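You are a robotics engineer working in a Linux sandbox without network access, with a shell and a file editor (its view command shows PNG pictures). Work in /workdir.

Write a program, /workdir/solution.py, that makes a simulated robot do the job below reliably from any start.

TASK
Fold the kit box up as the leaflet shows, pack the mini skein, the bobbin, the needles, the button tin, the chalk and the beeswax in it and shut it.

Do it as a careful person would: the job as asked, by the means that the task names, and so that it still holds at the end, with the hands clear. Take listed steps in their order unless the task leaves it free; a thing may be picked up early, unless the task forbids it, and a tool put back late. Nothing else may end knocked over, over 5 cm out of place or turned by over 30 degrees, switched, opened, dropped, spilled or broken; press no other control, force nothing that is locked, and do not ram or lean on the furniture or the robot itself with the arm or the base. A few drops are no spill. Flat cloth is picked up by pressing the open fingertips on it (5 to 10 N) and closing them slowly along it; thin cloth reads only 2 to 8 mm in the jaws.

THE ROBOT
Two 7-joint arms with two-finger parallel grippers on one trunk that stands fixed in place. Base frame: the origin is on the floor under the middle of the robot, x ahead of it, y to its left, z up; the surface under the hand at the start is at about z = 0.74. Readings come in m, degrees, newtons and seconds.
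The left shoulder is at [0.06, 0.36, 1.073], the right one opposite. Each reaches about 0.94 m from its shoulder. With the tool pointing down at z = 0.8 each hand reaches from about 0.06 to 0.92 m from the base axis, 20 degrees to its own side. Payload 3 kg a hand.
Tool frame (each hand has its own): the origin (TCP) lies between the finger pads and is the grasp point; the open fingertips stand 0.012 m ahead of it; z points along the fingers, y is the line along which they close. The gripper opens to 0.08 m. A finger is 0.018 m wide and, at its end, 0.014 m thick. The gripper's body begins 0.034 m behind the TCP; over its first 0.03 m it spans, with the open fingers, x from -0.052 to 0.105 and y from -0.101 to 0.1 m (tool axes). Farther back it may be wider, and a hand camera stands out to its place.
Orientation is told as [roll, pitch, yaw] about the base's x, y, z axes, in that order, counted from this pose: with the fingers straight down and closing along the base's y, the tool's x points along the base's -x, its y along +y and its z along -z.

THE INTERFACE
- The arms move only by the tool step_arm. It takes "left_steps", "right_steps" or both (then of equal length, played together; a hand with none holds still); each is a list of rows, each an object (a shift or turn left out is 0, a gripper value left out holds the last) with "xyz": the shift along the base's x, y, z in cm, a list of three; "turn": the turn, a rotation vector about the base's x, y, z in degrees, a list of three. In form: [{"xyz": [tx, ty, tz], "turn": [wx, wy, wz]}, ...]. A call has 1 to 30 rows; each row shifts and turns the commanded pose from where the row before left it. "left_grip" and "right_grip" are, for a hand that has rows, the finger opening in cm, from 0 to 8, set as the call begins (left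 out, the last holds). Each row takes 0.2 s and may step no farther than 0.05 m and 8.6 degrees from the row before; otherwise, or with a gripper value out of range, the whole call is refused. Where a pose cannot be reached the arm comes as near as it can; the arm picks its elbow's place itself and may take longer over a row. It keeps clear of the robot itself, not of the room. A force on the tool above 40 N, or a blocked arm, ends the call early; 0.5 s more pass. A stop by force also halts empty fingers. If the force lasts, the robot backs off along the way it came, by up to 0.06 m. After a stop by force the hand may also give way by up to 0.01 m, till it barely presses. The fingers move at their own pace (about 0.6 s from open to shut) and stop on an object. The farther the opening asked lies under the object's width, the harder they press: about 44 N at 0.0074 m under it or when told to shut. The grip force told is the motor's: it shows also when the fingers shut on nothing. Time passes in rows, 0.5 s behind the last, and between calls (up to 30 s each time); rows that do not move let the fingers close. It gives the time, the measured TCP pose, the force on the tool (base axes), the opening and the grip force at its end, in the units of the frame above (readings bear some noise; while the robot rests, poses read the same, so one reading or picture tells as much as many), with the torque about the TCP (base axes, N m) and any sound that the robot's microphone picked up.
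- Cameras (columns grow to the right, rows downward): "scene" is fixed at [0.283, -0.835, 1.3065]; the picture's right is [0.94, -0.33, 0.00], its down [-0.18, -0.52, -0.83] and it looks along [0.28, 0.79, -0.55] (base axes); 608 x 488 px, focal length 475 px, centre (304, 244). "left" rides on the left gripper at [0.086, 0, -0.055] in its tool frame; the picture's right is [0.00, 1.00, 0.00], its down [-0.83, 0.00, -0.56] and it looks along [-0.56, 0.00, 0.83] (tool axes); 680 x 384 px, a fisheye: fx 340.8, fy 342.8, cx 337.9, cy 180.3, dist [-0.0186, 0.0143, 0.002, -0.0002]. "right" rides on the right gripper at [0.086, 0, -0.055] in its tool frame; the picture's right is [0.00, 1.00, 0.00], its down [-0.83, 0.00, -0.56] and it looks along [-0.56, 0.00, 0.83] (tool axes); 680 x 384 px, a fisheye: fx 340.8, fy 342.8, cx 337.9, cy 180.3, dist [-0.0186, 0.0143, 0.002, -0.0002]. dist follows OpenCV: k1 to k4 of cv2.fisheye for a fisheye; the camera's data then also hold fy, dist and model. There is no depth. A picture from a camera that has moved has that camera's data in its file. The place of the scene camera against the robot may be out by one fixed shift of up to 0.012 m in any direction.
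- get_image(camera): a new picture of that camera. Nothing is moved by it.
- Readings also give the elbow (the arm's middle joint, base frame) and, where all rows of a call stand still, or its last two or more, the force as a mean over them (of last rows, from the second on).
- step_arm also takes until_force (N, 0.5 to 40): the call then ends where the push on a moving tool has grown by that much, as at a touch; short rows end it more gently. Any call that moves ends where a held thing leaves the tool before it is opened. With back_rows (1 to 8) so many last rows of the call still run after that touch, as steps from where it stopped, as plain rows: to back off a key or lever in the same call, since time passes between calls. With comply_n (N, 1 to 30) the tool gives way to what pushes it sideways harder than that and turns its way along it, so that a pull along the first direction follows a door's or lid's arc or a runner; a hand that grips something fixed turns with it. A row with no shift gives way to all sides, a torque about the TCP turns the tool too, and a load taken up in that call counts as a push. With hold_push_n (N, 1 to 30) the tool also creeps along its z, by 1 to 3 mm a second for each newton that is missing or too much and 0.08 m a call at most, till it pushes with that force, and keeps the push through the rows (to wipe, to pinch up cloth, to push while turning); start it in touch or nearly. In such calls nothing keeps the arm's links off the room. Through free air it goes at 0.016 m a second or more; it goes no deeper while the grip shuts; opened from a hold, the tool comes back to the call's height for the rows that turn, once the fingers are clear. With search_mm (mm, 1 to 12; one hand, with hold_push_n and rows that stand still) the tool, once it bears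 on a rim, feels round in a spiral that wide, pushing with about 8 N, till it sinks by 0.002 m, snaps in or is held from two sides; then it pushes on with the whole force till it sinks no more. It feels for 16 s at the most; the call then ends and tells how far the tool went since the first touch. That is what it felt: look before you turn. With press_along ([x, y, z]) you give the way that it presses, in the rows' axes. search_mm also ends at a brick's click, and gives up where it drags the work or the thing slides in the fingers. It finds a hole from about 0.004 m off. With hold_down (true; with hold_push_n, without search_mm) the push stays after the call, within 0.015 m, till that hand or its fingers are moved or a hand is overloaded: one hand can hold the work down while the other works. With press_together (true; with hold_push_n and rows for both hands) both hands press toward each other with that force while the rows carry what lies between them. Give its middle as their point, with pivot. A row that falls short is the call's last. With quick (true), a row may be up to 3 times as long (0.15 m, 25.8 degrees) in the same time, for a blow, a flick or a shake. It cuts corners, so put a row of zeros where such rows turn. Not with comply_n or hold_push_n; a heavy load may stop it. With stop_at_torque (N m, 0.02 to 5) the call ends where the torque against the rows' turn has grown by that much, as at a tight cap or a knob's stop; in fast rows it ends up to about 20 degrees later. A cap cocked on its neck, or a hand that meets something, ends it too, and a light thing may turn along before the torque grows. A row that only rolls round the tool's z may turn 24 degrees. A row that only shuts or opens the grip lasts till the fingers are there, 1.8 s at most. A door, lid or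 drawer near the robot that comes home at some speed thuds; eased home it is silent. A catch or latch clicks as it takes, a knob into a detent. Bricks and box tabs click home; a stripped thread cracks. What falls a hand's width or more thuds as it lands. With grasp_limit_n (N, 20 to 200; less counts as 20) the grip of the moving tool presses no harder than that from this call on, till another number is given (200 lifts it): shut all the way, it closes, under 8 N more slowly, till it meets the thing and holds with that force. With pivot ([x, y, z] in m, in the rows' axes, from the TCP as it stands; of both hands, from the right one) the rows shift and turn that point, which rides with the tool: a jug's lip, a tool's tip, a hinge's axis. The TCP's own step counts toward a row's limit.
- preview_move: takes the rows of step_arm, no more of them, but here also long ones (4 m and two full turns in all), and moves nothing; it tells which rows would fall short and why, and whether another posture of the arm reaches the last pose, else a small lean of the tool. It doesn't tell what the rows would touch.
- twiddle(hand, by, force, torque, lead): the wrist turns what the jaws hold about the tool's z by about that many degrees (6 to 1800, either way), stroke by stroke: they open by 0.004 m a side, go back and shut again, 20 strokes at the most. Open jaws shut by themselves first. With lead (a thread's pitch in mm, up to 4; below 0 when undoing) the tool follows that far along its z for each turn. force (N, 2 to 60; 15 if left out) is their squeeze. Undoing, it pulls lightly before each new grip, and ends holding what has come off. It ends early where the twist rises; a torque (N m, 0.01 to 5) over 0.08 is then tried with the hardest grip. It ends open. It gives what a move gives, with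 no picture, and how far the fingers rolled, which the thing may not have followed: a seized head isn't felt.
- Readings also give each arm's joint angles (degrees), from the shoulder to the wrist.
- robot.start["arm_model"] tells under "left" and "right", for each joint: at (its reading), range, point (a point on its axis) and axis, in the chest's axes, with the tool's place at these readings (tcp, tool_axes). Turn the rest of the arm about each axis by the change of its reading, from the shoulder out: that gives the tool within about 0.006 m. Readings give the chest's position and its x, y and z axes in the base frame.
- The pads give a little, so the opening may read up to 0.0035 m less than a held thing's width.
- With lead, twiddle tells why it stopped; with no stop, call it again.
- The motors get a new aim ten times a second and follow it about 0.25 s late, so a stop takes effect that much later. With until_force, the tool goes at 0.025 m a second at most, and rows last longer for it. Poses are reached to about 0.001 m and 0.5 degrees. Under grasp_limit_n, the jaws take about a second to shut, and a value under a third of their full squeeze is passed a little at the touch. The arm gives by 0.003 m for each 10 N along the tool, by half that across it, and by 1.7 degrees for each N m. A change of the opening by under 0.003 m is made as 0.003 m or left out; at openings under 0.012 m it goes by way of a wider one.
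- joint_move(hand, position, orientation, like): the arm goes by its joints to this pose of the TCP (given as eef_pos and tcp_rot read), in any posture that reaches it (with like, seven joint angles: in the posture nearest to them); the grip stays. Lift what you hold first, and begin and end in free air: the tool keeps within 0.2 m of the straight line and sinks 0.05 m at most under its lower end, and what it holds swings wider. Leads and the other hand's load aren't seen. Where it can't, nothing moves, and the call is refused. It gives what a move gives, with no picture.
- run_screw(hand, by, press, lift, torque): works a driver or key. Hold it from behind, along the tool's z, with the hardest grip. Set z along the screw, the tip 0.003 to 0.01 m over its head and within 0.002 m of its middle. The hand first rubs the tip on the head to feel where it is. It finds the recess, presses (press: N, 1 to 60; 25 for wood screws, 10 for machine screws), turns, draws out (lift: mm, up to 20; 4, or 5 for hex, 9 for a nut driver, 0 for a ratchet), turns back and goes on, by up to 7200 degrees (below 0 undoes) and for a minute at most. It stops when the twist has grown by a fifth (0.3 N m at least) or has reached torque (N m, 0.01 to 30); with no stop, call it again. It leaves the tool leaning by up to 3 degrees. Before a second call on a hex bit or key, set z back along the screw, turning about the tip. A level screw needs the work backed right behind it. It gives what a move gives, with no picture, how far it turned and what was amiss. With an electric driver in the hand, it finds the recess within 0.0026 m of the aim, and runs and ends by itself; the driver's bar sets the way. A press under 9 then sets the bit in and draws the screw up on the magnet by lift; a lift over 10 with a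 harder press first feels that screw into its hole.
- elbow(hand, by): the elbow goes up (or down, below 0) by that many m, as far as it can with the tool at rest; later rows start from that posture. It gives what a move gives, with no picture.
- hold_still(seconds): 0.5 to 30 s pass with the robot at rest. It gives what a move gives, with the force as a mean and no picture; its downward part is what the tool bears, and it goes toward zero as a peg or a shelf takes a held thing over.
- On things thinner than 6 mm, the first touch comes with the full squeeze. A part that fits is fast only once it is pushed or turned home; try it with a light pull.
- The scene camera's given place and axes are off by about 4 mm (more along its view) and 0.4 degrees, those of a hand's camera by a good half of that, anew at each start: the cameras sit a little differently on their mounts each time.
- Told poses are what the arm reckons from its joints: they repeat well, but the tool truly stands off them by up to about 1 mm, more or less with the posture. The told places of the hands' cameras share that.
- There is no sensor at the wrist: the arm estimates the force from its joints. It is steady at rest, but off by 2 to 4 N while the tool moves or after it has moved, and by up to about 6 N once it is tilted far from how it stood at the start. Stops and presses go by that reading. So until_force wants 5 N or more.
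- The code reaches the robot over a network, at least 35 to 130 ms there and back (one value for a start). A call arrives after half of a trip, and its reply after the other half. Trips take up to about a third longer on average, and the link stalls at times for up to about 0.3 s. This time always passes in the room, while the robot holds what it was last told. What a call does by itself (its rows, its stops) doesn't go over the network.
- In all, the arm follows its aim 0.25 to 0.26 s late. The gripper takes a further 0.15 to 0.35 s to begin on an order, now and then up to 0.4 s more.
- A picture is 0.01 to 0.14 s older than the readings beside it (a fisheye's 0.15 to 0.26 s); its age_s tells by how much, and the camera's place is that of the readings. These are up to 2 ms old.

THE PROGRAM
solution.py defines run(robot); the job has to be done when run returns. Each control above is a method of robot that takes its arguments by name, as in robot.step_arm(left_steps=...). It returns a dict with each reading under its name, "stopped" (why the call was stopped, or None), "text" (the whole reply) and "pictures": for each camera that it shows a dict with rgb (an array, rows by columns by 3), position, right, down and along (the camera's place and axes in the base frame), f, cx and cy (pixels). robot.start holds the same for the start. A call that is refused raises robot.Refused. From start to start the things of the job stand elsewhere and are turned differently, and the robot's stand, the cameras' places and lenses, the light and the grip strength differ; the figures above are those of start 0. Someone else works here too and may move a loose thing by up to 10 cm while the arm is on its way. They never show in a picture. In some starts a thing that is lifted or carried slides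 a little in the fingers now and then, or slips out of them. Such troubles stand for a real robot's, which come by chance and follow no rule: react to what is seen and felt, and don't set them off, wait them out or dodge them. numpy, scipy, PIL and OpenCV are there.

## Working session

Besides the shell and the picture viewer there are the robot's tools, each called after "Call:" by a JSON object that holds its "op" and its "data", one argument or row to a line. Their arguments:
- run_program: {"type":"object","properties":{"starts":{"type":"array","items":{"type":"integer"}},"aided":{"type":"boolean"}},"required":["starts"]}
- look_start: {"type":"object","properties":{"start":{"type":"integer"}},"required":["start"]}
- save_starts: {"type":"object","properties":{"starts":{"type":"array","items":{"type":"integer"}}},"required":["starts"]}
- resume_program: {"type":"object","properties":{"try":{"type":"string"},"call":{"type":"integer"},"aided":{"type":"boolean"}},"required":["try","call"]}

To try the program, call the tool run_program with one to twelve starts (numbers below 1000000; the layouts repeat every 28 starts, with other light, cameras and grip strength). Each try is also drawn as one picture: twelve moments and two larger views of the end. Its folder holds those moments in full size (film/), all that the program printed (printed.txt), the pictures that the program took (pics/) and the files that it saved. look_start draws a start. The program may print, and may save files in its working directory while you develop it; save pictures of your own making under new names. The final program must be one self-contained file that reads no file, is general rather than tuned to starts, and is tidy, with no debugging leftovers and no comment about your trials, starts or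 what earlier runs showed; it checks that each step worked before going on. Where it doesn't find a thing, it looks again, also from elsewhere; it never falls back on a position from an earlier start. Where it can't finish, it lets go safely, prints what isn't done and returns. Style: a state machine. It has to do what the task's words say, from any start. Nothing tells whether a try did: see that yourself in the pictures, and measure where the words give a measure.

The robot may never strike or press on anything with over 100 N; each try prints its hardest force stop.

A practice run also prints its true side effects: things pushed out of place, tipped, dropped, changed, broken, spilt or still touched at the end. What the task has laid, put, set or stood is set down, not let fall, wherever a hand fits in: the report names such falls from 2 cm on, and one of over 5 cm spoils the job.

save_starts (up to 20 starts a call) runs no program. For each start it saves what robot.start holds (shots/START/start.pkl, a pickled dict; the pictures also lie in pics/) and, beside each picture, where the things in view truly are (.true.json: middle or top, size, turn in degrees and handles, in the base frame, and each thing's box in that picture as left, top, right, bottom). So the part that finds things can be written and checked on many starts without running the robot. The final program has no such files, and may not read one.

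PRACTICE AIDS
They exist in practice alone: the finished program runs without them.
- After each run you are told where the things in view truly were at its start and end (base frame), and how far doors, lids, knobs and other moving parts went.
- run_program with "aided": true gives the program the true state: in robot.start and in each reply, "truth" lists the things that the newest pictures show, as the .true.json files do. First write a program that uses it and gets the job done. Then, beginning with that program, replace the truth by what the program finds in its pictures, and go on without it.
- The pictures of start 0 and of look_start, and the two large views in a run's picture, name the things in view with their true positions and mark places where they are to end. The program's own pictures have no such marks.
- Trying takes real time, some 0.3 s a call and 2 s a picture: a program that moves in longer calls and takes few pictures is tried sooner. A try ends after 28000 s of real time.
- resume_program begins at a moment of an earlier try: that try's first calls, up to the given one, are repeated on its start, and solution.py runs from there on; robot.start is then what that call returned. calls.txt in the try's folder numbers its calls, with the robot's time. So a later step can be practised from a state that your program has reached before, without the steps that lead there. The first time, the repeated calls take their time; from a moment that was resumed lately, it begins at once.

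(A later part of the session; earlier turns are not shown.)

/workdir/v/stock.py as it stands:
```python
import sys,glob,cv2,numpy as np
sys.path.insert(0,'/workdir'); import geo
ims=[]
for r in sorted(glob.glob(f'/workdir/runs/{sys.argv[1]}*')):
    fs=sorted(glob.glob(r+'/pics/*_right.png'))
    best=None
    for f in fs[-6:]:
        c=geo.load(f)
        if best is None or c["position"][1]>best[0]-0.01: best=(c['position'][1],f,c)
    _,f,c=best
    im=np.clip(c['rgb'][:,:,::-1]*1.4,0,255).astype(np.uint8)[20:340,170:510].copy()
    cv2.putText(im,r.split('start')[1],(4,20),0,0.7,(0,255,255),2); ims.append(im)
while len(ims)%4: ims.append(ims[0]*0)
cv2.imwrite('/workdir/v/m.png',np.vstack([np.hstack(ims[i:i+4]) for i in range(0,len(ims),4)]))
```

Call:
{"op": "run_program", "data": {
  "starts": [224,225,226,227,228,229,230,231,232,233,239,240]
}}

```text
start 224: the program ran to its end; ended at 767 s after 404 calls; force stops 0; side effects: none; picture: runs/131_start224/film.png
truly, at the start (base frame, m): kit box middle [0.595, -0.046, 0.741], turned 154.0 degrees; mini skein middle [0.506, 0.352, 0.75], turned 78.0 degrees; kit box inside top [0.594, -0.048, 0.743], turned 154.0 degrees; bobbin middle [0.755, 0.309, 0.75], turned -61.0 degrees; needles middle [0.655, 0.513, 0.748], turned 79.0 degrees; button tin middle [0.521, 0.446, 0.749], turned 160.0 degrees; chalk middle [0.652, 0.375, 0.748], turned 75.0 degrees; beeswax middle [0.743, 0.211, 0.748], turned 160.0 degrees; kit box right side middle [0.479, 0.009, 0.741], turned to 0.0 degrees (shut 90.0, open 0.0); kit box right back ear middle [0.422, -0.11, 0.741], turned to 0.0 degrees (shut 90.0, open 0.0); kit box back wall middle [0.537, -0.166, 0.741], turned to -0.0 degrees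 (shut 90.0, open 0.0); kit box right front ear middle [0.537, 0.129, 0.741], turned to 0.0 degrees (shut 90.0, open 0.0); kit box front wall middle [0.653, 0.074, 0.741], turned to -0.0 degrees (shut 90.0, open 0.0); kit box wall top middle [0.666, 0.101, 0.741], turned to -0.0 degrees (shut 90.0, open 0.0); kit box left side middle [0.71, -0.102, 0.741], turned to 0.0 degrees (shut 90.0, open 0.0); kit box inner wall middle [0.678, 0.127, 0.741], turned to -0.0 degrees (shut 90.0, open 0.0)
truly, at the end (base frame, m): kit box middle [0.569, -0.106, 0.741], turned 180.0 degrees; kit box wall top middle [0.569, -0.002, 0.795], turned to 86.2 degrees (shut 90.0, open 0.0); kit box front wall middle [0.569, 0.001, 0.768], turned to 89.5 degrees (shut 90.0, open 0.0); kit box inner wall middle [0.569, -0.006, 0.769], turned to 93.0 degrees (shut 90.0, open 0.0); kit box lid middle [0.569, -0.113, 0.792], turned to 93.8 degrees (shut 90.0, open 0.0); kit box right side middle [0.467, -0.106, 0.768], turned to 89.7 degrees (shut 90.0, open 0.0); kit box left side middle [0.67, -0.106, 0.768], turned to 89.6 degrees (shut 90.0, open 0.0); kit box back wall middle [0.569, -0.213, 0.768], turned to 87.7 degrees (shut 90.0, open 0.0); kit box leaflet middle [0.933, -0.052, 0.873], turned -87.0 degrees
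truly, parts that move: kit box right side turns from 90 (shut) to 0 (open) degrees: 0 at the start, 0 to 146.6 on the way, 89.7 at the end; kit box right back ear turns from 90 (shut) to 0 (open) degrees: 0 at the start, -25.6 to 158.3 on the way, 89.5 at the end; kit box back wall turns from 90 (shut) to 0 (open) degrees: -0 at the start, -0.5 to 90.5 on the way, 87.7 at the end; kit box right front ear turns from 90 (shut) to 0 (open) degrees: 0 at the start, -25.2 to 158.8 on the way, 89.6 at the end; kit box front wall turns from 90 (shut) to 0 (open) degrees: -0 at the start, -0 to 90.8 on the way, 89.5 at the end; kit box wall top turns from 90 (shut) to 0 (open) degrees: -0 at the start, -0 to 97.8 on the way, 86.2 at the end; kit box left side turns from 90 (shut) to 0 (open) degrees: 0 at the start, 0 to 147.4 on the way, 89.6 at the end; kit box inner wall turns from 90 (shut) to 0 (open) degrees: -0 at the start, -0 to 108.9 on the way, 93 at the end
The box is folded, packed and shut.

start 225: the program ran to its end; ended at 811 s after 417 calls; force stops 0; side effects: none; picture: runs/131_start225/film.png
truly, at the start (base frame, m): kit box middle [0.615, -0.036, 0.741], turned -169.0 degrees; mini skein middle [0.592, 0.271, 0.75], turned -123.0 degrees; kit box inside top [0.615, -0.038, 0.743], turned -169.0 degrees; bobbin middle [0.716, 0.332, 0.75], turned -5.0 degrees; needles middle [0.686, 0.263, 0.748], turned -110.0 degrees; button tin middle [0.484, 0.418, 0.749], turned 121.0 degrees; chalk middle [0.81, 0.221, 0.748], turned -66.0 degrees; beeswax middle [0.721, 0.189, 0.748], turned 31.0 degrees; kit box right side middle [0.489, -0.06, 0.741], turned to 0.0 degrees (shut 90.0, open 0.0); kit box right front ear middle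 [0.464, 0.07, 0.741], turned to -0.0 degrees (shut 90.0, open 0.0); kit box right back ear middle [0.514, -0.19, 0.741], turned to 0.0 degrees (shut 90.0, open 0.0); kit box front wall middle [0.59, 0.095, 0.741], turned to -0.0 degrees (shut 90.0, open 0.0); kit box back wall middle [0.64, -0.167, 0.741], turned to -0.0 degrees (shut 90.0, open 0.0); kit box wall top middle [0.584, 0.124, 0.741], turned to -0.0 degrees (shut 90.0, open 0.0); kit box inner wall middle [0.578, 0.153, 0.741], turned to 0.0 degrees (shut 90.0, open 0.0); kit box left side middle [0.741, -0.012, 0.741], turned to 0.0 degrees (shut 90.0, open 0.0)
truly, at the end (base frame, m): kit box wall top middle [0.517, -0.002, 0.795], turned to 86.3 degrees (shut 90.0, open 0.0); kit box front wall middle [0.517, 0.001, 0.768], turned to 89.5 degrees (shut 90.0, open 0.0); kit box inner wall middle [0.517, -0.006, 0.769], turned to 92.9 degrees (shut 90.0, open 0.0); kit box lid flap middle [0.517, -0.01, 0.768], turned to 86.4 degrees (shut 90.0, open 0.0); kit box lid middle [0.517, -0.112, 0.792], turned to 93.4 degrees (shut 90.0, open 0.0); kit box right side middle [0.416, -0.106, 0.768], turned to 89.7 degrees (shut 90.0, open 0.0); kit box left side middle [0.619, -0.105, 0.768], turned to 89.8 degrees (shut 90.0, open 0.0); kit box back wall middle [0.518, -0.213, 0.768], turned to 87.7 degrees (shut 90.0, open 0.0)
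truly, parts that move: kit box right side turns from 90 (shut) to 0 (open) degrees: 0 at the start, 0 to 147.9 on the way, 89.7 at the end; kit box right front ear turns from 90 (shut) to 0 (open) degrees: -0 at the start, -27.8 to 155.8 on the way, 89.6 at the end; kit box right back ear turns from 90 (shut) to 0 (open) degrees: 0 at the start, -27.8 to 162.8 on the way, 90 at the end; kit box front wall turns from 90 (shut) to 0 (open) degrees: -0 at the start, -0.2 to 90.8 on the way, 89.5 at the end; kit box back wall turns from 90 (shut) to 0 (open) degrees: -0 at the start, -0.1 to 90.5 on the way, 87.7 at the end; kit box wall top turns from 90 (shut) to 0 (open) degrees: -0 at the start, -0 to 98.1 on the way, 86.3 at the end; kit box inner wall turns from 90 (shut) to 0 (open) degrees: 0 at the start, 0 to 108.8 on the way, 92.9 at the end; kit box left side turns from 90 (shut) to 0 (open) degrees: 0 at the start, 0 to 147.8 on the way, 89.8 at the end
Setback while trying to pack the things: the thing is not squarely in the jaws
The box is folded, packed and shut.

start 226: the program ran to its end; ended at 853 s after 451 calls; force stops 0; side effects: none; picture: runs/131_start226/film.png
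truly, at the start (base frame, m): kit box middle [0.547, 0.022, 0.741], turned 153.0 degrees; mini skein middle [0.725, 0.389, 0.75], turned -121.0 degrees; kit box inside top [0.546, 0.021, 0.743], turned 153.0 degrees; bobbin middle [0.635, 0.399, 0.75], turned 97.0 degrees; needles middle [0.63, 0.307, 0.748], turned 27.0 degrees; button tin middle [0.43, 0.315, 0.749], turned -47.0 degrees; chalk middle [0.506, 0.438, 0.748], turned 139.0 degrees; beeswax middle [0.372, 0.237, 0.748], turned 62.0 degrees; kit box right side middle [0.433, 0.081, 0.741], turned to 0.0 degrees (shut 90.0, open 0.0); kit box right back ear middle [0.372, -0.036, 0.741], turned to 0.0 degrees (shut 90.0, open 0.0); kit box back wall middle [0.485, -0.096, 0.741], turned to -0.0 degrees (shut 90.0, open 0.0); kit box right front ear middle [0.494, 0.199, 0.741], turned to -0.0 degrees (shut 90.0, open 0.0); kit box right lid wing middle [0.32, -0.158, 0.741], turned to 0.0 degrees (shut 90.0, open 0.0); kit box front wall middle [0.608, 0.14, 0.741], turned to -0.0 degrees (shut 90.0, open 0.0); kit box wall top middle [0.622, 0.167, 0.741], turned to -0.0 degrees (shut 90.0, open 0.0); kit box lid middle [0.426, -0.21, 0.741], turned to 0.0 degrees (shut 90.0, open 0.0)
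truly, at the end (base frame, m): kit box middle [0.497, -0.109, 0.741], turned 180.0 degrees; kit box wall top middle [0.497, -0.006, 0.795], turned to 84.8 degrees (shut 90.0, open 0.0); kit box front wall middle [0.497, -0.002, 0.768], turned to 89.5 degrees (shut 90.0, open 0.0); kit box inner wall middle [0.497, -0.01, 0.769], turned to 94.4 degrees (shut 90.0, open 0.0); kit box lid middle [0.496, -0.116, 0.791], turned to 94.1 degrees (shut 90.0, open 0.0); kit box left side middle [0.598, -0.11, 0.768], turned to 89.7 degrees (shut 90.0, open 0.0); kit box right side middle [0.395, -0.109, 0.768], turned to 89.6 degrees (shut 90.0, open 0.0); kit box back wall middle [0.496, -0.217, 0.768], turned to 87.8 degrees (shut 90.0, open 0.0); kit box leaflet middle [0.863, 0.074, 0.873], turned -95.0 degrees; drilled block middle [0.495, -0.835, 0.752], turned -90.0 degrees
truly, parts that move: kit box right side turns from 90 (shut) to 0 (open) degrees: 0 at the start, 0 to 146.1 on the way, 89.6 at the end; kit box right back ear turns from 90 (shut) to 0 (open) degrees: 0 at the start, -23.8 to 159.4 on the way, 90 at the end; kit box back wall turns from 90 (shut) to 0 (open) degrees: -0 at the start, -0.5 to 90.5 on the way, 87.8 at the end; kit box right front ear turns from 90 (shut) to 0 (open) degrees: -0 at the start, -23.4 to 159.3 on the way, 89.6 at the end; kit box right lid wing turns from 90 (shut) to 0 (open) degrees: 0 at the start, 0 to 161.6 on the way, 94.4 at the end; kit box front wall turns from 90 (shut) to 0 (open) degrees: -0 at the start, -0 to 90.7 on the way, 89.5 at the end; kit box wall top turns from 90 (shut) to 0 (open) degrees: -0 at the start, -0 to 97.9 on the way, 84.8 at the end; kit box lid turns from 90 (shut) to 0 (open) degrees: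 0 at the start, -3 to 94.1 on the way, 94.1 at the end
Setback while trying to pack the things: stopped in row 4 (left hand): the held thing left the tool; the commanded pose is now the measured one
The box is folded, packed and shut.

start 227: the program ran to its end; ended at 729 s after 381 calls; force stops 0; side effects: none; picture: runs/131_start227/film.png
truly, at the start (base frame, m): kit box middle [0.449, -0.017, 0.741], turned -170.0 degrees; mini skein middle [0.423, 0.367, 0.75], turned -1.0 degrees; kit box inside top [0.45, -0.018, 0.743], turned -170.0 degrees; bobbin middle [0.57, 0.231, 0.75], turned -42.0 degrees; needles middle [0.495, 0.485, 0.748], turned -17.0 degrees; button tin middle [0.613, 0.448, 0.749], turned 16.0 degrees; chalk middle [0.524, 0.372, 0.748], turned -34.0 degrees; beeswax middle [0.42, 0.254, 0.748], turned -168.0 degrees; kit box left side middle [0.576, 0.006, 0.741], turned to 0.0 degrees (shut 90.0, open 0.0); kit box left front ear middle [0.552, 0.137, 0.741], turned to -0.0 degrees (shut 90.0, open 0.0); kit box leaflet middle [0.801, 0.019, 0.873], turned -90.0 degrees; kit box front wall middle [0.426, 0.115, 0.741], turned to -0.0 degrees (shut 90.0, open 0.0); kit box left back ear middle [0.599, -0.124, 0.741], turned to 0.0 degrees (shut 90.0, open 0.0); kit box wall top middle [0.42, 0.144, 0.741], turned to -0.0 degrees (shut 90.0, open 0.0); kit box inner wall middle [0.415, 0.173, 0.741], turned to 0.0 degrees (shut 90.0, open 0.0); kit box back wall middle [0.473, -0.148, 0.741], turned to -0.0 degrees (shut 90.0, open 0.0)
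truly, at the end (base frame, m): kit box middle [0.493, -0.108, 0.741], turned 180.0 degrees; kit box wall top middle [0.493, -0.005, 0.795], turned to 85.5 degrees (shut 90.0, open 0.0); kit box front wall middle [0.493, -0.002, 0.768], turned to 89.5 degrees (shut 90.0, open 0.0); kit box inner wall middle [0.493, -0.009, 0.769], turned to 93.7 degrees (shut 90.0, open 0.0); kit box lid middle [0.493, -0.115, 0.792], turned to 93.8 degrees (shut 90.0, open 0.0); kit box right side middle [0.391, -0.108, 0.768], turned to 89.6 degrees (shut 90.0, open 0.0); kit box left side middle [0.595, -0.109, 0.768], turned to 89.8 degrees (shut 90.0, open 0.0); kit box back wall middle [0.493, -0.216, 0.768], turned to 87.8 degrees (shut 90.0, open 0.0); kit box leaflet middle [0.801, 0.019, 0.873], turned -90.0 degrees
truly, parts that move: kit box left side turns from 90 (shut) to 0 (open) degrees: 0 at the start, 0 to 147.4 on the way, 89.8 at the end; kit box left front ear turns from 90 (shut) to 0 (open) degrees: -0 at the start, -27.8 to 157 on the way, 89.6 at the end; kit box front wall turns from 90 (shut) to 0 (open) degrees: -0 at the start, -0 to 90.7 on the way, 89.5 at the end; kit box left back ear turns from 90 (shut) to 0 (open) degrees: 0 at the start, -27.9 to 159.1 on the way, 89.7 at the end; kit box wall top turns from 90 (shut) to 0 (open) degrees: -0 at the start, -0.1 to 97.7 on the way, 85.5 at the end; kit box inner wall turns from 90 (shut) to 0 (open) degrees: 0 at the start, 0 to 109.1 on the way, 93.7 at the end; kit box back wall turns from 90 (shut) to 0 (open) degrees: -0 at the start, -0.7 to 90.5 on the way, 87.8 at the end; kit box right back ear turns from 90 (shut) to 0 (open) degrees: 0 at the start, -27.8 to 158.3 on the way, 89.7 at the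 end
The box is folded, packed and shut.

start 228: the program ran to its end; ended at 730 s after 385 calls; force stops 0; side effects: none; picture: runs/131_start228/film.png
truly, at the start (base frame, m): kit box middle [0.468, -0.138, 0.741], turned 176.0 degrees; mini skein middle [0.401, 0.396, 0.75], turned 34.0 degrees; kit box inside top [0.468, -0.14, 0.743], turned 176.0 degrees; bobbin middle [0.351, 0.313, 0.75], turned -10.0 degrees; needles middle [0.694, 0.339, 0.748], turned 121.0 degrees; button tin middle [0.436, 0.3, 0.749], turned -157.0 degrees; chalk middle [0.418, 0.217, 0.748], turned -41.0 degrees; beeswax middle [0.568, 0.26, 0.748], turned -134.0 degrees; kit box front wall middle [0.476, -0.005, 0.741], turned to -0.0 degrees (shut 90.0, open 0.0); kit box wall top middle [0.478, 0.024, 0.741], turned to -0.0 degrees (shut 90.0, open 0.0); kit box inner wall middle [0.48, 0.054, 0.741], turned to 0.0 degrees (shut 90.0, open 0.0); kit box left front ear middle [0.604, -0.014, 0.741], turned to -0.0 degrees (shut 90.0, open 0.0); kit box right front ear middle [0.348, 0.002, 0.741], turned to -0.0 degrees (shut 90.0, open 0.0); kit box left side middle [0.596, -0.146, 0.741], turned to 0.0 degrees (shut 90.0, open 0.0); kit box right side middle [0.34, -0.13, 0.741], turned to -0.0 degrees (shut 90.0, open 0.0); kit box back wall middle [0.459, -0.271, 0.741], turned to -0.0 degrees (shut 90.0, open 0.0)
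truly, at the end (base frame, m): kit box wall top middle [0.5, -0.002, 0.795], turned to 86.1 degrees (shut 90.0, open 0.0); kit box front wall middle [0.5, 0.001, 0.768], turned to 89.5 degrees (shut 90.0, open 0.0); kit box inner wall middle [0.499, -0.006, 0.769], turned to 93.1 degrees (shut 90.0, open 0.0); kit box lid flap middle [0.499, -0.01, 0.77], turned to 86.8 degrees (shut 90.0, open 0.0); kit box lid middle [0.499, -0.113, 0.793], turned to 93.0 degrees (shut 90.0, open 0.0); kit box left side middle [0.601, -0.106, 0.768], turned to 89.7 degrees (shut 90.0, open 0.0); kit box right side middle [0.397, -0.105, 0.768], turned to 89.5 degrees (shut 90.0, open 0.0); kit box back wall middle [0.498, -0.213, 0.768], turned to 87.7 degrees (shut 90.0, open 0.0); kit box leaflet middle [0.846, -0.085, 0.873], turned -80.0 degrees
truly, parts that move: kit box front wall turns from 90 (shut) to 0 (open) degrees: -0 at the start, -0.4 to 90.8 on the way, 89.5 at the end; kit box wall top turns from 90 (shut) to 0 (open) degrees: -0 at the start, -0.1 to 98.1 on the way, 86.1 at the end; kit box inner wall turns from 90 (shut) to 0 (open) degrees: 0 at the start, -0.1 to 108.3 on the way, 93.1 at the end; kit box left front ear turns from 90 (shut) to 0 (open) degrees: -0 at the start, -27.3 to 160.2 on the way, 89.6 at the end; kit box right front ear turns from 90 (shut) to 0 (open) degrees: -0 at the start, -27.8 to 157.3 on the way, 89.6 at the end; kit box left side turns from 90 (shut) to 0 (open) degrees: 0 at the start, 0 to 147.3 on the way, 89.7 at the end; kit box right side turns from 90 (shut) to 0 (open) degrees: -0 at the start, -0 to 147.8 on the way, 89.5 at the end; kit box back wall turns from 90 (shut) to 0 (open) degrees: -0 at the start, -0.4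 to 90.5 on the way, 87.7 at the end
The box is folded, packed and shut.

start 229: the program ran to its end; ended at 827 s after 443 calls; force stops 0; side effects: none; picture: runs/131_start229/film.png
truly, at the start (base frame, m): kit box middle [0.52, -0.049, 0.741], turned -178.0 degrees; mini skein middle [0.419, 0.186, 0.75], turned 85.0 degrees; kit box inside top [0.52, -0.051, 0.743], turned -178.0 degrees; bobbin middle [0.54, 0.451, 0.75], turned 163.0 degrees; needles middle [0.577, 0.351, 0.748], turned 84.0 degrees; button tin middle [0.641, 0.221, 0.749], turned 156.0 degrees; chalk middle [0.461, 0.265, 0.748], turned 158.0 degrees; beeswax middle [0.628, 0.453, 0.748], turned 153.0 degrees; kit box front wall middle [0.516, 0.084, 0.741], turned to -0.0 degrees (shut 90.0, open 0.0); kit box left side middle [0.648, -0.046, 0.741], turned to 0.0 degrees (shut 90.0, open 0.0); kit box right side middle [0.392, -0.052, 0.741], turned to 0.0 degrees (shut 90.0, open 0.0); kit box wall top middle [0.516, 0.114, 0.741], turned to -0.0 degrees (shut 90.0, open 0.0); kit box back wall middle [0.524, -0.182, 0.741], turned to -0.0 degrees (shut 90.0, open 0.0); kit box left front ear middle [0.644, 0.087, 0.741], turned to -0.0 degrees (shut 90.0, open 0.0); kit box inner wall middle [0.515, 0.143, 0.741], turned to 0.0 degrees (shut 90.0, open 0.0); kit box right front ear middle [0.389, 0.08, 0.741], turned to -0.0 degrees (shut 90.0, open 0.0)
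truly, at the end (base frame, m): kit box wall top middle [0.518, -0.007, 0.795], turned to 84.6 degrees (shut 90.0, open 0.0); kit box front wall middle [0.518, -0.004, 0.768], turned to 89.5 degrees (shut 90.0, open 0.0); kit box inner wall middle [0.518, -0.011, 0.769], turned to 94.6 degrees (shut 90.0, open 0.0); kit box lid middle [0.517, -0.118, 0.791], turned to 94.1 degrees (shut 90.0, open 0.0); kit box left side middle [0.619, -0.111, 0.768], turned to 89.8 degrees (shut 90.0, open 0.0); kit box right side middle [0.415, -0.11, 0.768], turned to 89.7 degrees (shut 90.0, open 0.0); kit box back wall middle [0.516, -0.218, 0.768], turned to 87.7 degrees (shut 90.0, open 0.0); kit box leaflet middle [0.901, -0.03, 0.873], turned -82.0 degrees
truly, parts that move: kit box front wall turns from 90 (shut) to 0 (open) degrees: -0 at the start, -0 to 91.1 on the way, 89.5 at the end; kit box left side turns from 90 (shut) to 0 (open) degrees: 0 at the start, 0 to 146.9 on the way, 89.8 at the end; kit box right side turns from 90 (shut) to 0 (open) degrees: 0 at the start, 0 to 146.9 on the way, 89.7 at the end; kit box wall top turns from 90 (shut) to 0 (open) degrees: -0 at the start, -0 to 96.8 on the way, 84.6 at the end; kit box back wall turns from 90 (shut) to 0 (open) degrees: -0 at the start, -0.7 to 90.5 on the way, 87.7 at the end; kit box left front ear turns from 90 (shut) to 0 (open) degrees: -0 at the start, -25.9 to 160.4 on the way, 89.6 at the end; kit box inner wall turns from 90 (shut) to 0 (open) degrees: 0 at the start, 0 to 109 on the way, 94.6 at the end; kit box right front ear turns from 90 (shut) to 0 (open) degrees: -0 at the start, -26.1 to 161.1 on the way, 89.6 at the end
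Setback while trying to pack the things: stopped in row 2 (left hand): the held thing left the tool; the commanded pose is now the measured one
Setback while trying to pack the things: stopped in row 8 (left hand): the held thing left the tool; the commanded pose is now the measured one
Setback while trying to pack the things: stopped in row 3 (left hand): the held thing left the tool; the commanded pose is now the measured one
The box is folded, packed and shut.

start 230: the program ran to its end; ended at 758 s after 391 calls; force stops 0; side effects: none; picture: runs/131_start230/film.png
truly, at the start (base frame, m): kit box middle [0.549, -0.043, 0.741], turned 169.0 degrees; mini skein middle [0.634, 0.226, 0.75], turned -168.0 degrees; kit box inside top [0.549, -0.045, 0.743], turned 169.0 degrees; bobbin middle [0.36, 0.139, 0.75], turned -126.0 degrees; needles middle [0.544, 0.37, 0.748], turned -16.0 degrees; button tin middle [0.454, 0.265, 0.749], turned -20.0 degrees; chalk middle [0.631, 0.32, 0.748], turned -161.0 degrees; beeswax middle [0.705, 0.213, 0.748], turned -157.0 degrees; kit box right side middle [0.423, -0.019, 0.741], turned to 0.0 degrees (shut 90.0, open 0.0); kit box back wall middle [0.524, -0.174, 0.741], turned to -0.0 degrees (shut 90.0, open 0.0); kit box right back ear middle [0.398, -0.149, 0.741], turned to 0.0 degrees (shut 90.0, open 0.0); kit box front wall middle [0.575, 0.088, 0.741], turned to -0.0 degrees (shut 90.0, open 0.0); kit box right front ear middle [0.449, 0.111, 0.741], turned to -0.0 degrees (shut 90.0, open 0.0); kit box left side middle [0.675, -0.068, 0.741], turned to 0.0 degrees (shut 90.0, open 0.0); kit box wall top middle [0.58, 0.117, 0.741], turned to -0.0 degrees (shut 90.0, open 0.0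); kit box left back ear middle [0.649, -0.198, 0.741], turned to 0.0 degrees (shut 90.0, open 0.0)
truly, at the end (base frame, m): kit box wall top middle [0.5, -0.024, 0.795], turned to 85.9 degrees (shut 90.0, open 0.0); kit box front wall middle [0.5, -0.02, 0.768], turned to 89.5 degrees (shut 90.0, open 0.0); kit box inner wall middle [0.5, -0.028, 0.769], turned to 93.3 degrees (shut 90.0, open 0.0); kit box lid middle [0.5, -0.134, 0.792], turned to 93.6 degrees (shut 90.0, open 0.0); kit box right lid wing middle [0.405, -0.131, 0.771], turned to 95.9 degrees (shut 90.0, open 0.0); kit box right side middle [0.398, -0.127, 0.768], turned to 89.7 degrees (shut 90.0, open 0.0); kit box left side middle [0.602, -0.127, 0.768], turned to 89.8 degrees (shut 90.0, open 0.0); kit box back wall middle [0.5, -0.235, 0.768], turned to 87.7 degrees (shut 90.0, open 0.0); kit box leaflet middle [0.849, -0.06, 0.873], turned -90.0 degrees
truly, parts that move: kit box right side turns from 90 (shut) to 0 (open) degrees: 0 at the start, -0.1 to 147.3 on the way, 89.7 at the end; kit box back wall turns from 90 (shut) to 0 (open) degrees: -0 at the start, -0.7 to 90.5 on the way, 87.7 at the end; kit box right back ear turns from 90 (shut) to 0 (open) degrees: 0 at the start, -27.3 to 160.4 on the way, 89.5 at the end; kit box front wall turns from 90 (shut) to 0 (open) degrees: -0 at the start, -0 to 90.7 on the way, 89.5 at the end; kit box right front ear turns from 90 (shut) to 0 (open) degrees: -0 at the start, -26.9 to 159.6 on the way, 89.6 at the end; kit box left side turns from 90 (shut) to 0 (open) degrees: 0 at the start, -0.1 to 147.7 on the way, 89.8 at the end; kit box wall top turns from 90 (shut) to 0 (open) degrees: -0 at the start, -0 to 98.1 on the way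, 85.9 at the end; kit box left back ear turns from 90 (shut) to 0 (open) degrees: 0 at the start, -27.8 to 158.3 on the way, 89.5 at the end
The box is folded, packed and shut.

start 231: the program ran to its end; ended at 794 s after 415 calls; force stops 0; side effects: none; picture: runs/131_start231/film.png
truly, at the start (base frame, m): kit box middle [0.564, -0.015, 0.741], turned 165.0 degrees; mini skein middle [0.628, 0.507, 0.75], turned -4.0 degrees; kit box inside top [0.564, -0.016, 0.743], turned 165.0 degrees; bobbin middle [0.54, 0.314, 0.75], turned 39.0 degrees; needles middle [0.428, 0.253, 0.748], turned -70.0 degrees; button tin middle [0.502, 0.397, 0.749], turned -159.0 degrees; chalk middle [0.407, 0.427, 0.748], turned 164.0 degrees; beeswax middle [0.726, 0.347, 0.748], turned -23.0 degrees; kit box back wall middle [0.53, -0.143, 0.741], turned to -0.0 degrees (shut 90.0, open 0.0); kit box right side middle [0.44, 0.018, 0.741], turned to 0.0 degrees (shut 90.0, open 0.0); kit box left side middle [0.688, -0.047, 0.741], turned to 0.0 degrees (shut 90.0, open 0.0); kit box front wall middle [0.598, 0.114, 0.741], turned to -0.0 degrees (shut 90.0, open 0.0); kit box right back ear middle [0.407, -0.11, 0.741], turned to 0.0 degrees (shut 90.0, open 0.0); kit box left back ear middle [0.655, -0.175, 0.741], turned to 0.0 degrees (shut 90.0, open 0.0); kit box wall top middle [0.605, 0.143, 0.741], turned to -0.0 degrees (shut 90.0, open 0.0); kit box right front ear middle [0.474, 0.146, 0.741], turned to -0.0 degrees (shut 90.0, open 0.0)
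truly, at the end (base frame, m): kit box middle [0.5, -0.106, 0.741], turned -180.0 degrees; kit box wall top middle [0.5, -0.003, 0.795], turned to 85.8 degrees (shut 90.0, open 0.0); kit box front wall middle [0.5, 0.001, 0.768], turned to 89.5 degrees (shut 90.0, open 0.0); kit box inner wall middle [0.5, -0.007, 0.769], turned to 93.5 degrees (shut 90.0, open 0.0); kit box lid middle [0.501, -0.113, 0.792], turned to 93.7 degrees (shut 90.0, open 0.0); kit box right side middle [0.399, -0.107, 0.768], turned to 89.8 degrees (shut 90.0, open 0.0); kit box left side middle [0.602, -0.106, 0.768], turned to 89.8 degrees (shut 90.0, open 0.0); kit box back wall middle [0.501, -0.214, 0.768], turned to 87.7 degrees (shut 90.0, open 0.0); kit box leaflet middle [0.873, -0.063, 0.873], turned -82.0 degrees
truly, parts that move: kit box back wall turns from 90 (shut) to 0 (open) degrees: -0 at the start, -0.3 to 90.5 on the way, 87.7 at the end; kit box right side turns from 90 (shut) to 0 (open) degrees: 0 at the start, 0 to 147.9 on the way, 89.8 at the end; kit box left side turns from 90 (shut) to 0 (open) degrees: 0 at the start, -0.1 to 147.9 on the way, 89.8 at the end; kit box front wall turns from 90 (shut) to 0 (open) degrees: -0 at the start, -0.1 to 90.7 on the way, 89.5 at the end; kit box right back ear turns from 90 (shut) to 0 (open) degrees: 0 at the start, -27.8 to 159.3 on the way, 89.6 at the end; kit box left back ear turns from 90 (shut) to 0 (open) degrees: 0 at the start, -27.8 to 157.6 on the way, 89.5 at the end; kit box wall top turns from 90 (shut) to 0 (open) degrees: -0 at the start, -0.1 to 97.7 on the way, 85.8 at the end; kit box right front ear turns from 90 (shut) to 0 (open) degrees: -0 at the start, -27.8 to 158.5 on the way, 89.6 at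 the end
Setback while trying to pack the things: the thing is not squarely in the jaws
The box is folded, packed and shut.

start 232: the program ran to its end; ended at 777 s after 406 calls; force stops 0; side effects: none; picture: runs/131_start232/film.png
truly, at the start (base frame, m): kit box middle [0.411, -0.092, 0.741], turned -179.0 degrees; mini skein middle [0.574, 0.408, 0.75], turned -160.0 degrees; kit box inside top [0.411, -0.093, 0.743], turned -179.0 degrees; bobbin middle [0.512, 0.262, 0.75], turned -14.0 degrees; needles middle [0.619, 0.302, 0.748], turned 74.0 degrees; button tin middle [0.337, 0.179, 0.749], turned 20.0 degrees; chalk middle [0.437, 0.33, 0.748], turned 162.0 degrees; beeswax middle [0.334, 0.309, 0.748], turned 65.0 degrees; kit box leaflet middle [0.717, -0.129, 0.873], turned -91.0 degrees; kit box left front ear middle [0.537, 0.043, 0.741], turned to -0.0 degrees (shut 90.0, open 0.0); kit box left side middle [0.539, -0.09, 0.741], turned to 0.0 degrees (shut 90.0, open 0.0); kit box front wall middle [0.409, 0.042, 0.741], turned to -0.0 degrees (shut 90.0, open 0.0); kit box wall top middle [0.409, 0.072, 0.741], turned to -0.0 degrees (shut 90.0, open 0.0); kit box inner wall middle [0.409, 0.101, 0.741], turned to 0.0 degrees (shut 90.0, open 0.0); kit box left back ear middle [0.541, -0.222, 0.741], turned to 0.0 degrees (shut 90.0, open 0.0); kit box back wall middle [0.413, -0.225, 0.741], turned to -0.0 degrees (shut 90.0, open 0.0)
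truly, at the end (base frame, m): kit box wall top middle [0.413, -0.004, 0.795], turned to 86.5 degrees (shut 90.0, open 0.0); kit box front wall middle [0.413, -0.001, 0.768], turned to 89.5 degrees (shut 90.0, open 0.0); kit box inner wall middle [0.413, -0.008, 0.769], turned to 92.7 degrees (shut 90.0, open 0.0); kit box lid middle [0.412, -0.115, 0.792], turned to 93.5 degrees (shut 90.0, open 0.0); kit box left side middle [0.514, -0.108, 0.768], turned to 89.7 degrees (shut 90.0, open 0.0); kit box right lid wing middle [0.317, -0.111, 0.771], turned to 95.7 degrees (shut 90.0, open 0.0); kit box right side middle [0.311, -0.107, 0.768], turned to 89.6 degrees (shut 90.0, open 0.0); kit box back wall middle [0.412, -0.215, 0.768], turned to 87.7 degrees (shut 90.0, open 0.0); kit box leaflet middle [0.717, -0.129, 0.873], turned -91.0 degrees
truly, parts that move: kit box left front ear turns from 90 (shut) to 0 (open) degrees: -0 at the start, -26.5 to 157.4 on the way, 89.6 at the end; kit box left side turns from 90 (shut) to 0 (open) degrees: 0 at the start, -0.1 to 147.1 on the way, 89.7 at the end; kit box front wall turns from 90 (shut) to 0 (open) degrees: -0 at the start, -0 to 90.7 on the way, 89.5 at the end; kit box wall top turns from 90 (shut) to 0 (open) degrees: -0 at the start, -0 to 98 on the way, 86.5 at the end; kit box inner wall turns from 90 (shut) to 0 (open) degrees: 0 at the start, 0 to 108.2 on the way, 92.7 at the end; kit box left back ear turns from 90 (shut) to 0 (open) degrees: 0 at the start, -26.9 to 159.4 on the way, 89.5 at the end; kit box back wall turns from 90 (shut) to 0 (open) degrees: -0 at the start, -0.7 to 90.5 on the way, 87.7 at the end; kit box right side turns from 90 (shut) to 0 (open) degrees: 0 at the start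, 0 to 148.1 on the way, 89.6 at the end
Setback while trying to pack the things: stopped in row 5 (left hand): the held thing left the tool; the commanded pose is now the measured one
Setback while trying to pack the things: stopped in row 2 (left hand): the held thing left the tool; the commanded pose is now the measured one
The box is folded, packed and shut.

start 233: the program ran to its end; ended at 809 s after 419 calls; force stops 0; side effects: none; picture: runs/131_start233/film.png
truly, at the start (base frame, m): kit box middle [0.522, 0.031, 0.741], turned 172.0 degrees; mini skein middle [0.523, 0.395, 0.75], turned 13.0 degrees; kit box inside top [0.522, 0.029, 0.743], turned 172.0 degrees; bobbin middle [0.643, 0.49, 0.75], turned 137.0 degrees; needles middle [0.531, 0.5, 0.748], turned 135.0 degrees; button tin middle [0.707, 0.324, 0.749], turned -119.0 degrees; chalk middle [0.415, 0.302, 0.748], turned -115.0 degrees; beeswax middle [0.604, 0.315, 0.748], turned 62.0 degrees; kit box right side middle [0.395, 0.048, 0.741], turned to 0.0 degrees (shut 90.0, open 0.0); kit box front wall middle [0.54, 0.163, 0.741], turned to -0.0 degrees (shut 90.0, open 0.0); kit box back wall middle [0.504, -0.101, 0.741], turned to -0.0 degrees (shut 90.0, open 0.0); kit box right front ear middle [0.413, 0.179, 0.741], turned to -0.0 degrees (shut 90.0, open 0.0); kit box right back ear middle [0.378, -0.083, 0.741], turned to 0.0 degrees (shut 90.0, open 0.0); kit box wall top middle [0.544, 0.193, 0.741], turned to -0.0 degrees (shut 90.0, open 0.0); kit box left side middle [0.649, 0.014, 0.741], turned to 0.0 degrees (shut 90.0, open 0.0); kit box inner wall middle [0.548, 0.222, 0.741], turned to 0.0 degrees (shut 90.0, open 0.0)
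truly, at the end (base frame, m): kit box wall top middle [0.5, -0.005, 0.795], turned to 86.5 degrees (shut 90.0, open 0.0); kit box front wall middle [0.5, -0.002, 0.768], turned to 89.5 degrees (shut 90.0, open 0.0); kit box inner wall middle [0.5, -0.009, 0.769], turned to 92.8 degrees (shut 90.0, open 0.0); kit box lid middle [0.5, -0.116, 0.792], turned to 93.6 degrees (shut 90.0, open 0.0); kit box right side middle [0.398, -0.109, 0.768], turned to 89.6 degrees (shut 90.0, open 0.0); kit box left side middle [0.601, -0.108, 0.768], turned to 89.7 degrees (shut 90.0, open 0.0); kit box back wall middle [0.5, -0.216, 0.768], turned to 87.7 degrees (shut 90.0, open 0.0); kit box leaflet middle [0.861, -0.055, 0.873], turned -100.0 degrees; drilled block middle [0.495, -0.835, 0.752], turned -90.0 degrees; headboard middle [0.645, -0.837, 0.802], turned -90.0 degrees
truly, parts that move: kit box right side turns from 90 (shut) to 0 (open) degrees: 0 at the start, -0.1 to 147.1 on the way, 89.6 at the end; kit box front wall turns from 90 (shut) to 0 (open) degrees: -0 at the start, -0 to 90.8 on the way, 89.5 at the end; kit box back wall turns from 90 (shut) to 0 (open) degrees: -0 at the start, -0.5 to 90.5 on the way, 87.7 at the end; kit box right front ear turns from 90 (shut) to 0 (open) degrees: -0 at the start, -26.4 to 158.5 on the way, 89.6 at the end; kit box right back ear turns from 90 (shut) to 0 (open) degrees: 0 at the start, -26.8 to 158.4 on the way, 89.5 at the end; kit box wall top turns from 90 (shut) to 0 (open) degrees: -0 at the start, -0 to 97.7 on the way, 86.5 at the end; kit box left side turns from 90 (shut) to 0 (open) degrees: 0 at the start, 0 to 147.2 on the way, 89.7 at the end; kit box inner wall turns from 90 (shut) to 0 (open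) degrees: 0 at the start, 0 to 108.7 on the way, 92.8 at the end
Setback while trying to pack the things: the thing is not squarely in the jaws
The box is folded, packed and shut.

start 239: the program ran to its end; ended at 790 s after 421 calls; force stops 1, the hardest at 40 N; side effects: none; picture: runs/131_start239/film.png
truly, at the start (base frame, m): kit box middle [0.457, -0.117, 0.741], turned 167.0 degrees; mini skein middle [0.347, 0.186, 0.75], turned -103.0 degrees; kit box inside top [0.457, -0.118, 0.743], turned 167.0 degrees; bobbin middle [0.487, 0.275, 0.75], turned -68.0 degrees; needles middle [0.588, 0.428, 0.748], turned 160.0 degrees; button tin middle [0.307, 0.425, 0.749], turned -2.0 degrees; chalk middle [0.507, 0.347, 0.748], turned -134.0 degrees; beeswax middle [0.508, 0.202, 0.748], turned 127.0 degrees; kit box leaflet middle [0.74, -0.056, 0.873], turned -91.0 degrees; kit box left front ear middle [0.613, -0.017, 0.741], turned to -0.0 degrees (shut 90.0, open 0.0); kit box wall top middle [0.495, 0.042, 0.741], turned to -0.0 degrees (shut 90.0, open 0.0); kit box front wall middle [0.488, 0.013, 0.741], turned to -0.0 degrees (shut 90.0, open 0.0); kit box inner wall middle [0.502, 0.071, 0.741], turned to 0.0 degrees (shut 90.0, open 0.0); kit box left side middle [0.582, -0.146, 0.741], turned to 0.0 degrees (shut 90.0, open 0.0); kit box right front ear middle [0.364, 0.042, 0.741], turned to -0.0 degrees (shut 90.0, open 0.0); kit box right side middle [0.333, -0.087, 0.741], turned to 0.0 degrees (shut 90.0, open 0.0)
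truly, at the end (base frame, m): kit box wall top middle [0.434, -0.003, 0.795], turned to 86.3 degrees (shut 90.0, open 0.0); kit box front wall middle [0.434, 0.001, 0.768], turned to 89.5 degrees (shut 90.0, open 0.0); kit box inner wall middle [0.434, -0.006, 0.769], turned to 92.9 degrees (shut 90.0, open 0.0); kit box lid flap middle [0.434, -0.011, 0.768], turned to 86.2 degrees (shut 90.0, open 0.0); kit box lid middle [0.434, -0.113, 0.792], turned to 93.6 degrees (shut 90.0, open 0.0); kit box right lid wing middle [0.339, -0.11, 0.771], turned to 95.7 degrees (shut 90.0, open 0.0); kit box left side middle [0.536, -0.106, 0.768], turned to 89.7 degrees (shut 90.0, open 0.0); kit box right side middle [0.333, -0.106, 0.768], turned to 89.6 degrees (shut 90.0, open 0.0); kit box back wall middle [0.434, -0.214, 0.768], turned to 87.7 degrees (shut 90.0, open 0.0); kit box leaflet middle [0.74, -0.056, 0.873], turned -91.0 degrees
truly, parts that move: kit box left front ear turns from 90 (shut) to 0 (open) degrees: -0 at the start, -27.8 to 157.2 on the way, 89.6 at the end; kit box wall top turns from 90 (shut) to 0 (open) degrees: -0 at the start, -0 to 98.1 on the way, 86.3 at the end; kit box front wall turns from 90 (shut) to 0 (open) degrees: -0 at the start, -0 to 90.7 on the way, 89.5 at the end; kit box inner wall turns from 90 (shut) to 0 (open) degrees: 0 at the start, 0 to 109.2 on the way, 92.9 at the end; kit box left side turns from 90 (shut) to 0 (open) degrees: 0 at the start, 0 to 148 on the way, 89.7 at the end; kit box right front ear turns from 90 (shut) to 0 (open) degrees: -0 at the start, -27.8 to 160.1 on the way, 89.6 at the end; kit box right side turns from 90 (shut) to 0 (open) degrees: 0 at the start, 0 to 147.7 on the way, 89.6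 at the end; kit box right back ear turns from 90 (shut) to 0 (open) degrees: 0 at the start, -27.8 to 157.9 on the way, 89.5 at the end
Setback while trying to fold the lid's wings: stopped in row 7 (left hand): the force on the tool passed its limit at 40 N (the readings are from after the stop); the commanded pose is now the measured one
The box is folded, packed and shut.

start 240: the program ran to its end; ended at 772 s after 401 calls; force stops 0; side effects: none; picture: runs/131_start240/film.png
truly, at the start (base frame, m): kit box middle [0.701, -0.06, 0.741], turned -176.0 degrees; mini skein middle [0.614, 0.342, 0.75], turned -15.0 degrees; kit box inside top [0.701, -0.061, 0.743], turned -176.0 degrees; bobbin middle [0.695, 0.419, 0.75], turned -69.0 degrees; needles middle [0.535, 0.427, 0.748], turned -66.0 degrees; button tin middle [0.511, 0.162, 0.749], turned 176.0 degrees; chalk middle [0.663, 0.512, 0.748], turned 145.0 degrees; beeswax middle [0.519, 0.252, 0.748], turned 81.0 degrees; kit box right side middle [0.573, -0.069, 0.741], turned to 0.0 degrees (shut 90.0, open 0.0); kit box right front ear middle [0.564, 0.063, 0.741], turned to -0.0 degrees (shut 90.0, open 0.0); kit box right back ear middle [0.584, -0.201, 0.741], turned to 0.0 degrees (shut 90.0, open 0.0); kit box front wall middle [0.691, 0.073, 0.741], turned to -0.0 degrees (shut 90.0, open 0.0); kit box wall top middle [0.689, 0.103, 0.741], turned to -0.0 degrees (shut 90.0, open 0.0); kit box back wall middle [0.711, -0.192, 0.741], turned to -0.0 degrees (shut 90.0, open 0.0); kit box inner wall middle [0.687, 0.132, 0.741], turned to 0.0 degrees (shut 90.0, open 0.0); kit box right lid wing middle [0.603, -0.333, 0.741], turned to 0.0 degrees (shut 90.0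, open 0.0)
truly, at the end (base frame, m): kit box wall top middle [0.568, -0.012, 0.795], turned to 86.6 degrees (shut 90.0, open 0.0); kit box front wall middle [0.568, -0.009, 0.768], turned to 89.5 degrees (shut 90.0, open 0.0); kit box inner wall middle [0.568, -0.016, 0.769], turned to 92.6 degrees (shut 90.0, open 0.0); kit box lid middle [0.568, -0.123, 0.792], turned to 93.8 degrees (shut 90.0, open 0.0); kit box right lid wing middle [0.474, -0.12, 0.771], turned to 97.5 degrees (shut 90.0, open 0.0); kit box left side middle [0.669, -0.116, 0.768], turned to 89.7 degrees (shut 90.0, open 0.0); kit box right side middle [0.466, -0.116, 0.768], turned to 89.8 degrees (shut 90.0, open 0.0); kit box back wall middle [0.568, -0.224, 0.768], turned to 87.8 degrees (shut 90.0, open 0.0); kit box leaflet middle [0.944, 0.077, 0.873], turned -86.0 degrees; drilled block middle [0.595, -0.835, 0.752], turned -90.0 degrees; headboard middle [0.745, -0.837, 0.802], turned -90.0 degrees
truly, parts that move: kit box right side turns from 90 (shut) to 0 (open) degrees: 0 at the start, 0 to 147.2 on the way, 89.8 at the end; kit box right front ear turns from 90 (shut) to 0 (open) degrees: -0 at the start, -26.6 to 161.9 on the way, 89.6 at the end; kit box right back ear turns from 90 (shut) to 0 (open) degrees: 0 at the start, -27 to 158.4 on the way, 89.8 at the end; kit box front wall turns from 90 (shut) to 0 (open) degrees: -0 at the start, -0.7 to 90.9 on the way, 89.5 at the end; kit box wall top turns from 90 (shut) to 0 (open) degrees: -0 at the start, -0.1 to 97.6 on the way, 86.6 at the end; kit box back wall turns from 90 (shut) to 0 (open) degrees: -0 at the start, -0.3 to 90.5 on the way, 87.8 at the end; kit box inner wall turns from 90 (shut) to 0 (open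) degrees: 0 at the start, 0 to 108.7 on the way, 92.6 at the end; kit box right lid wing turns from 90 (shut) to 0 (open) degrees: 0 at the start, 0 to 165.5 on the way, 97.5 at the end
The box is folded, packed and shut.
```

```bash
cd /workdir; python3 v/stock.py 131_start2
```

```text
(no output)
```

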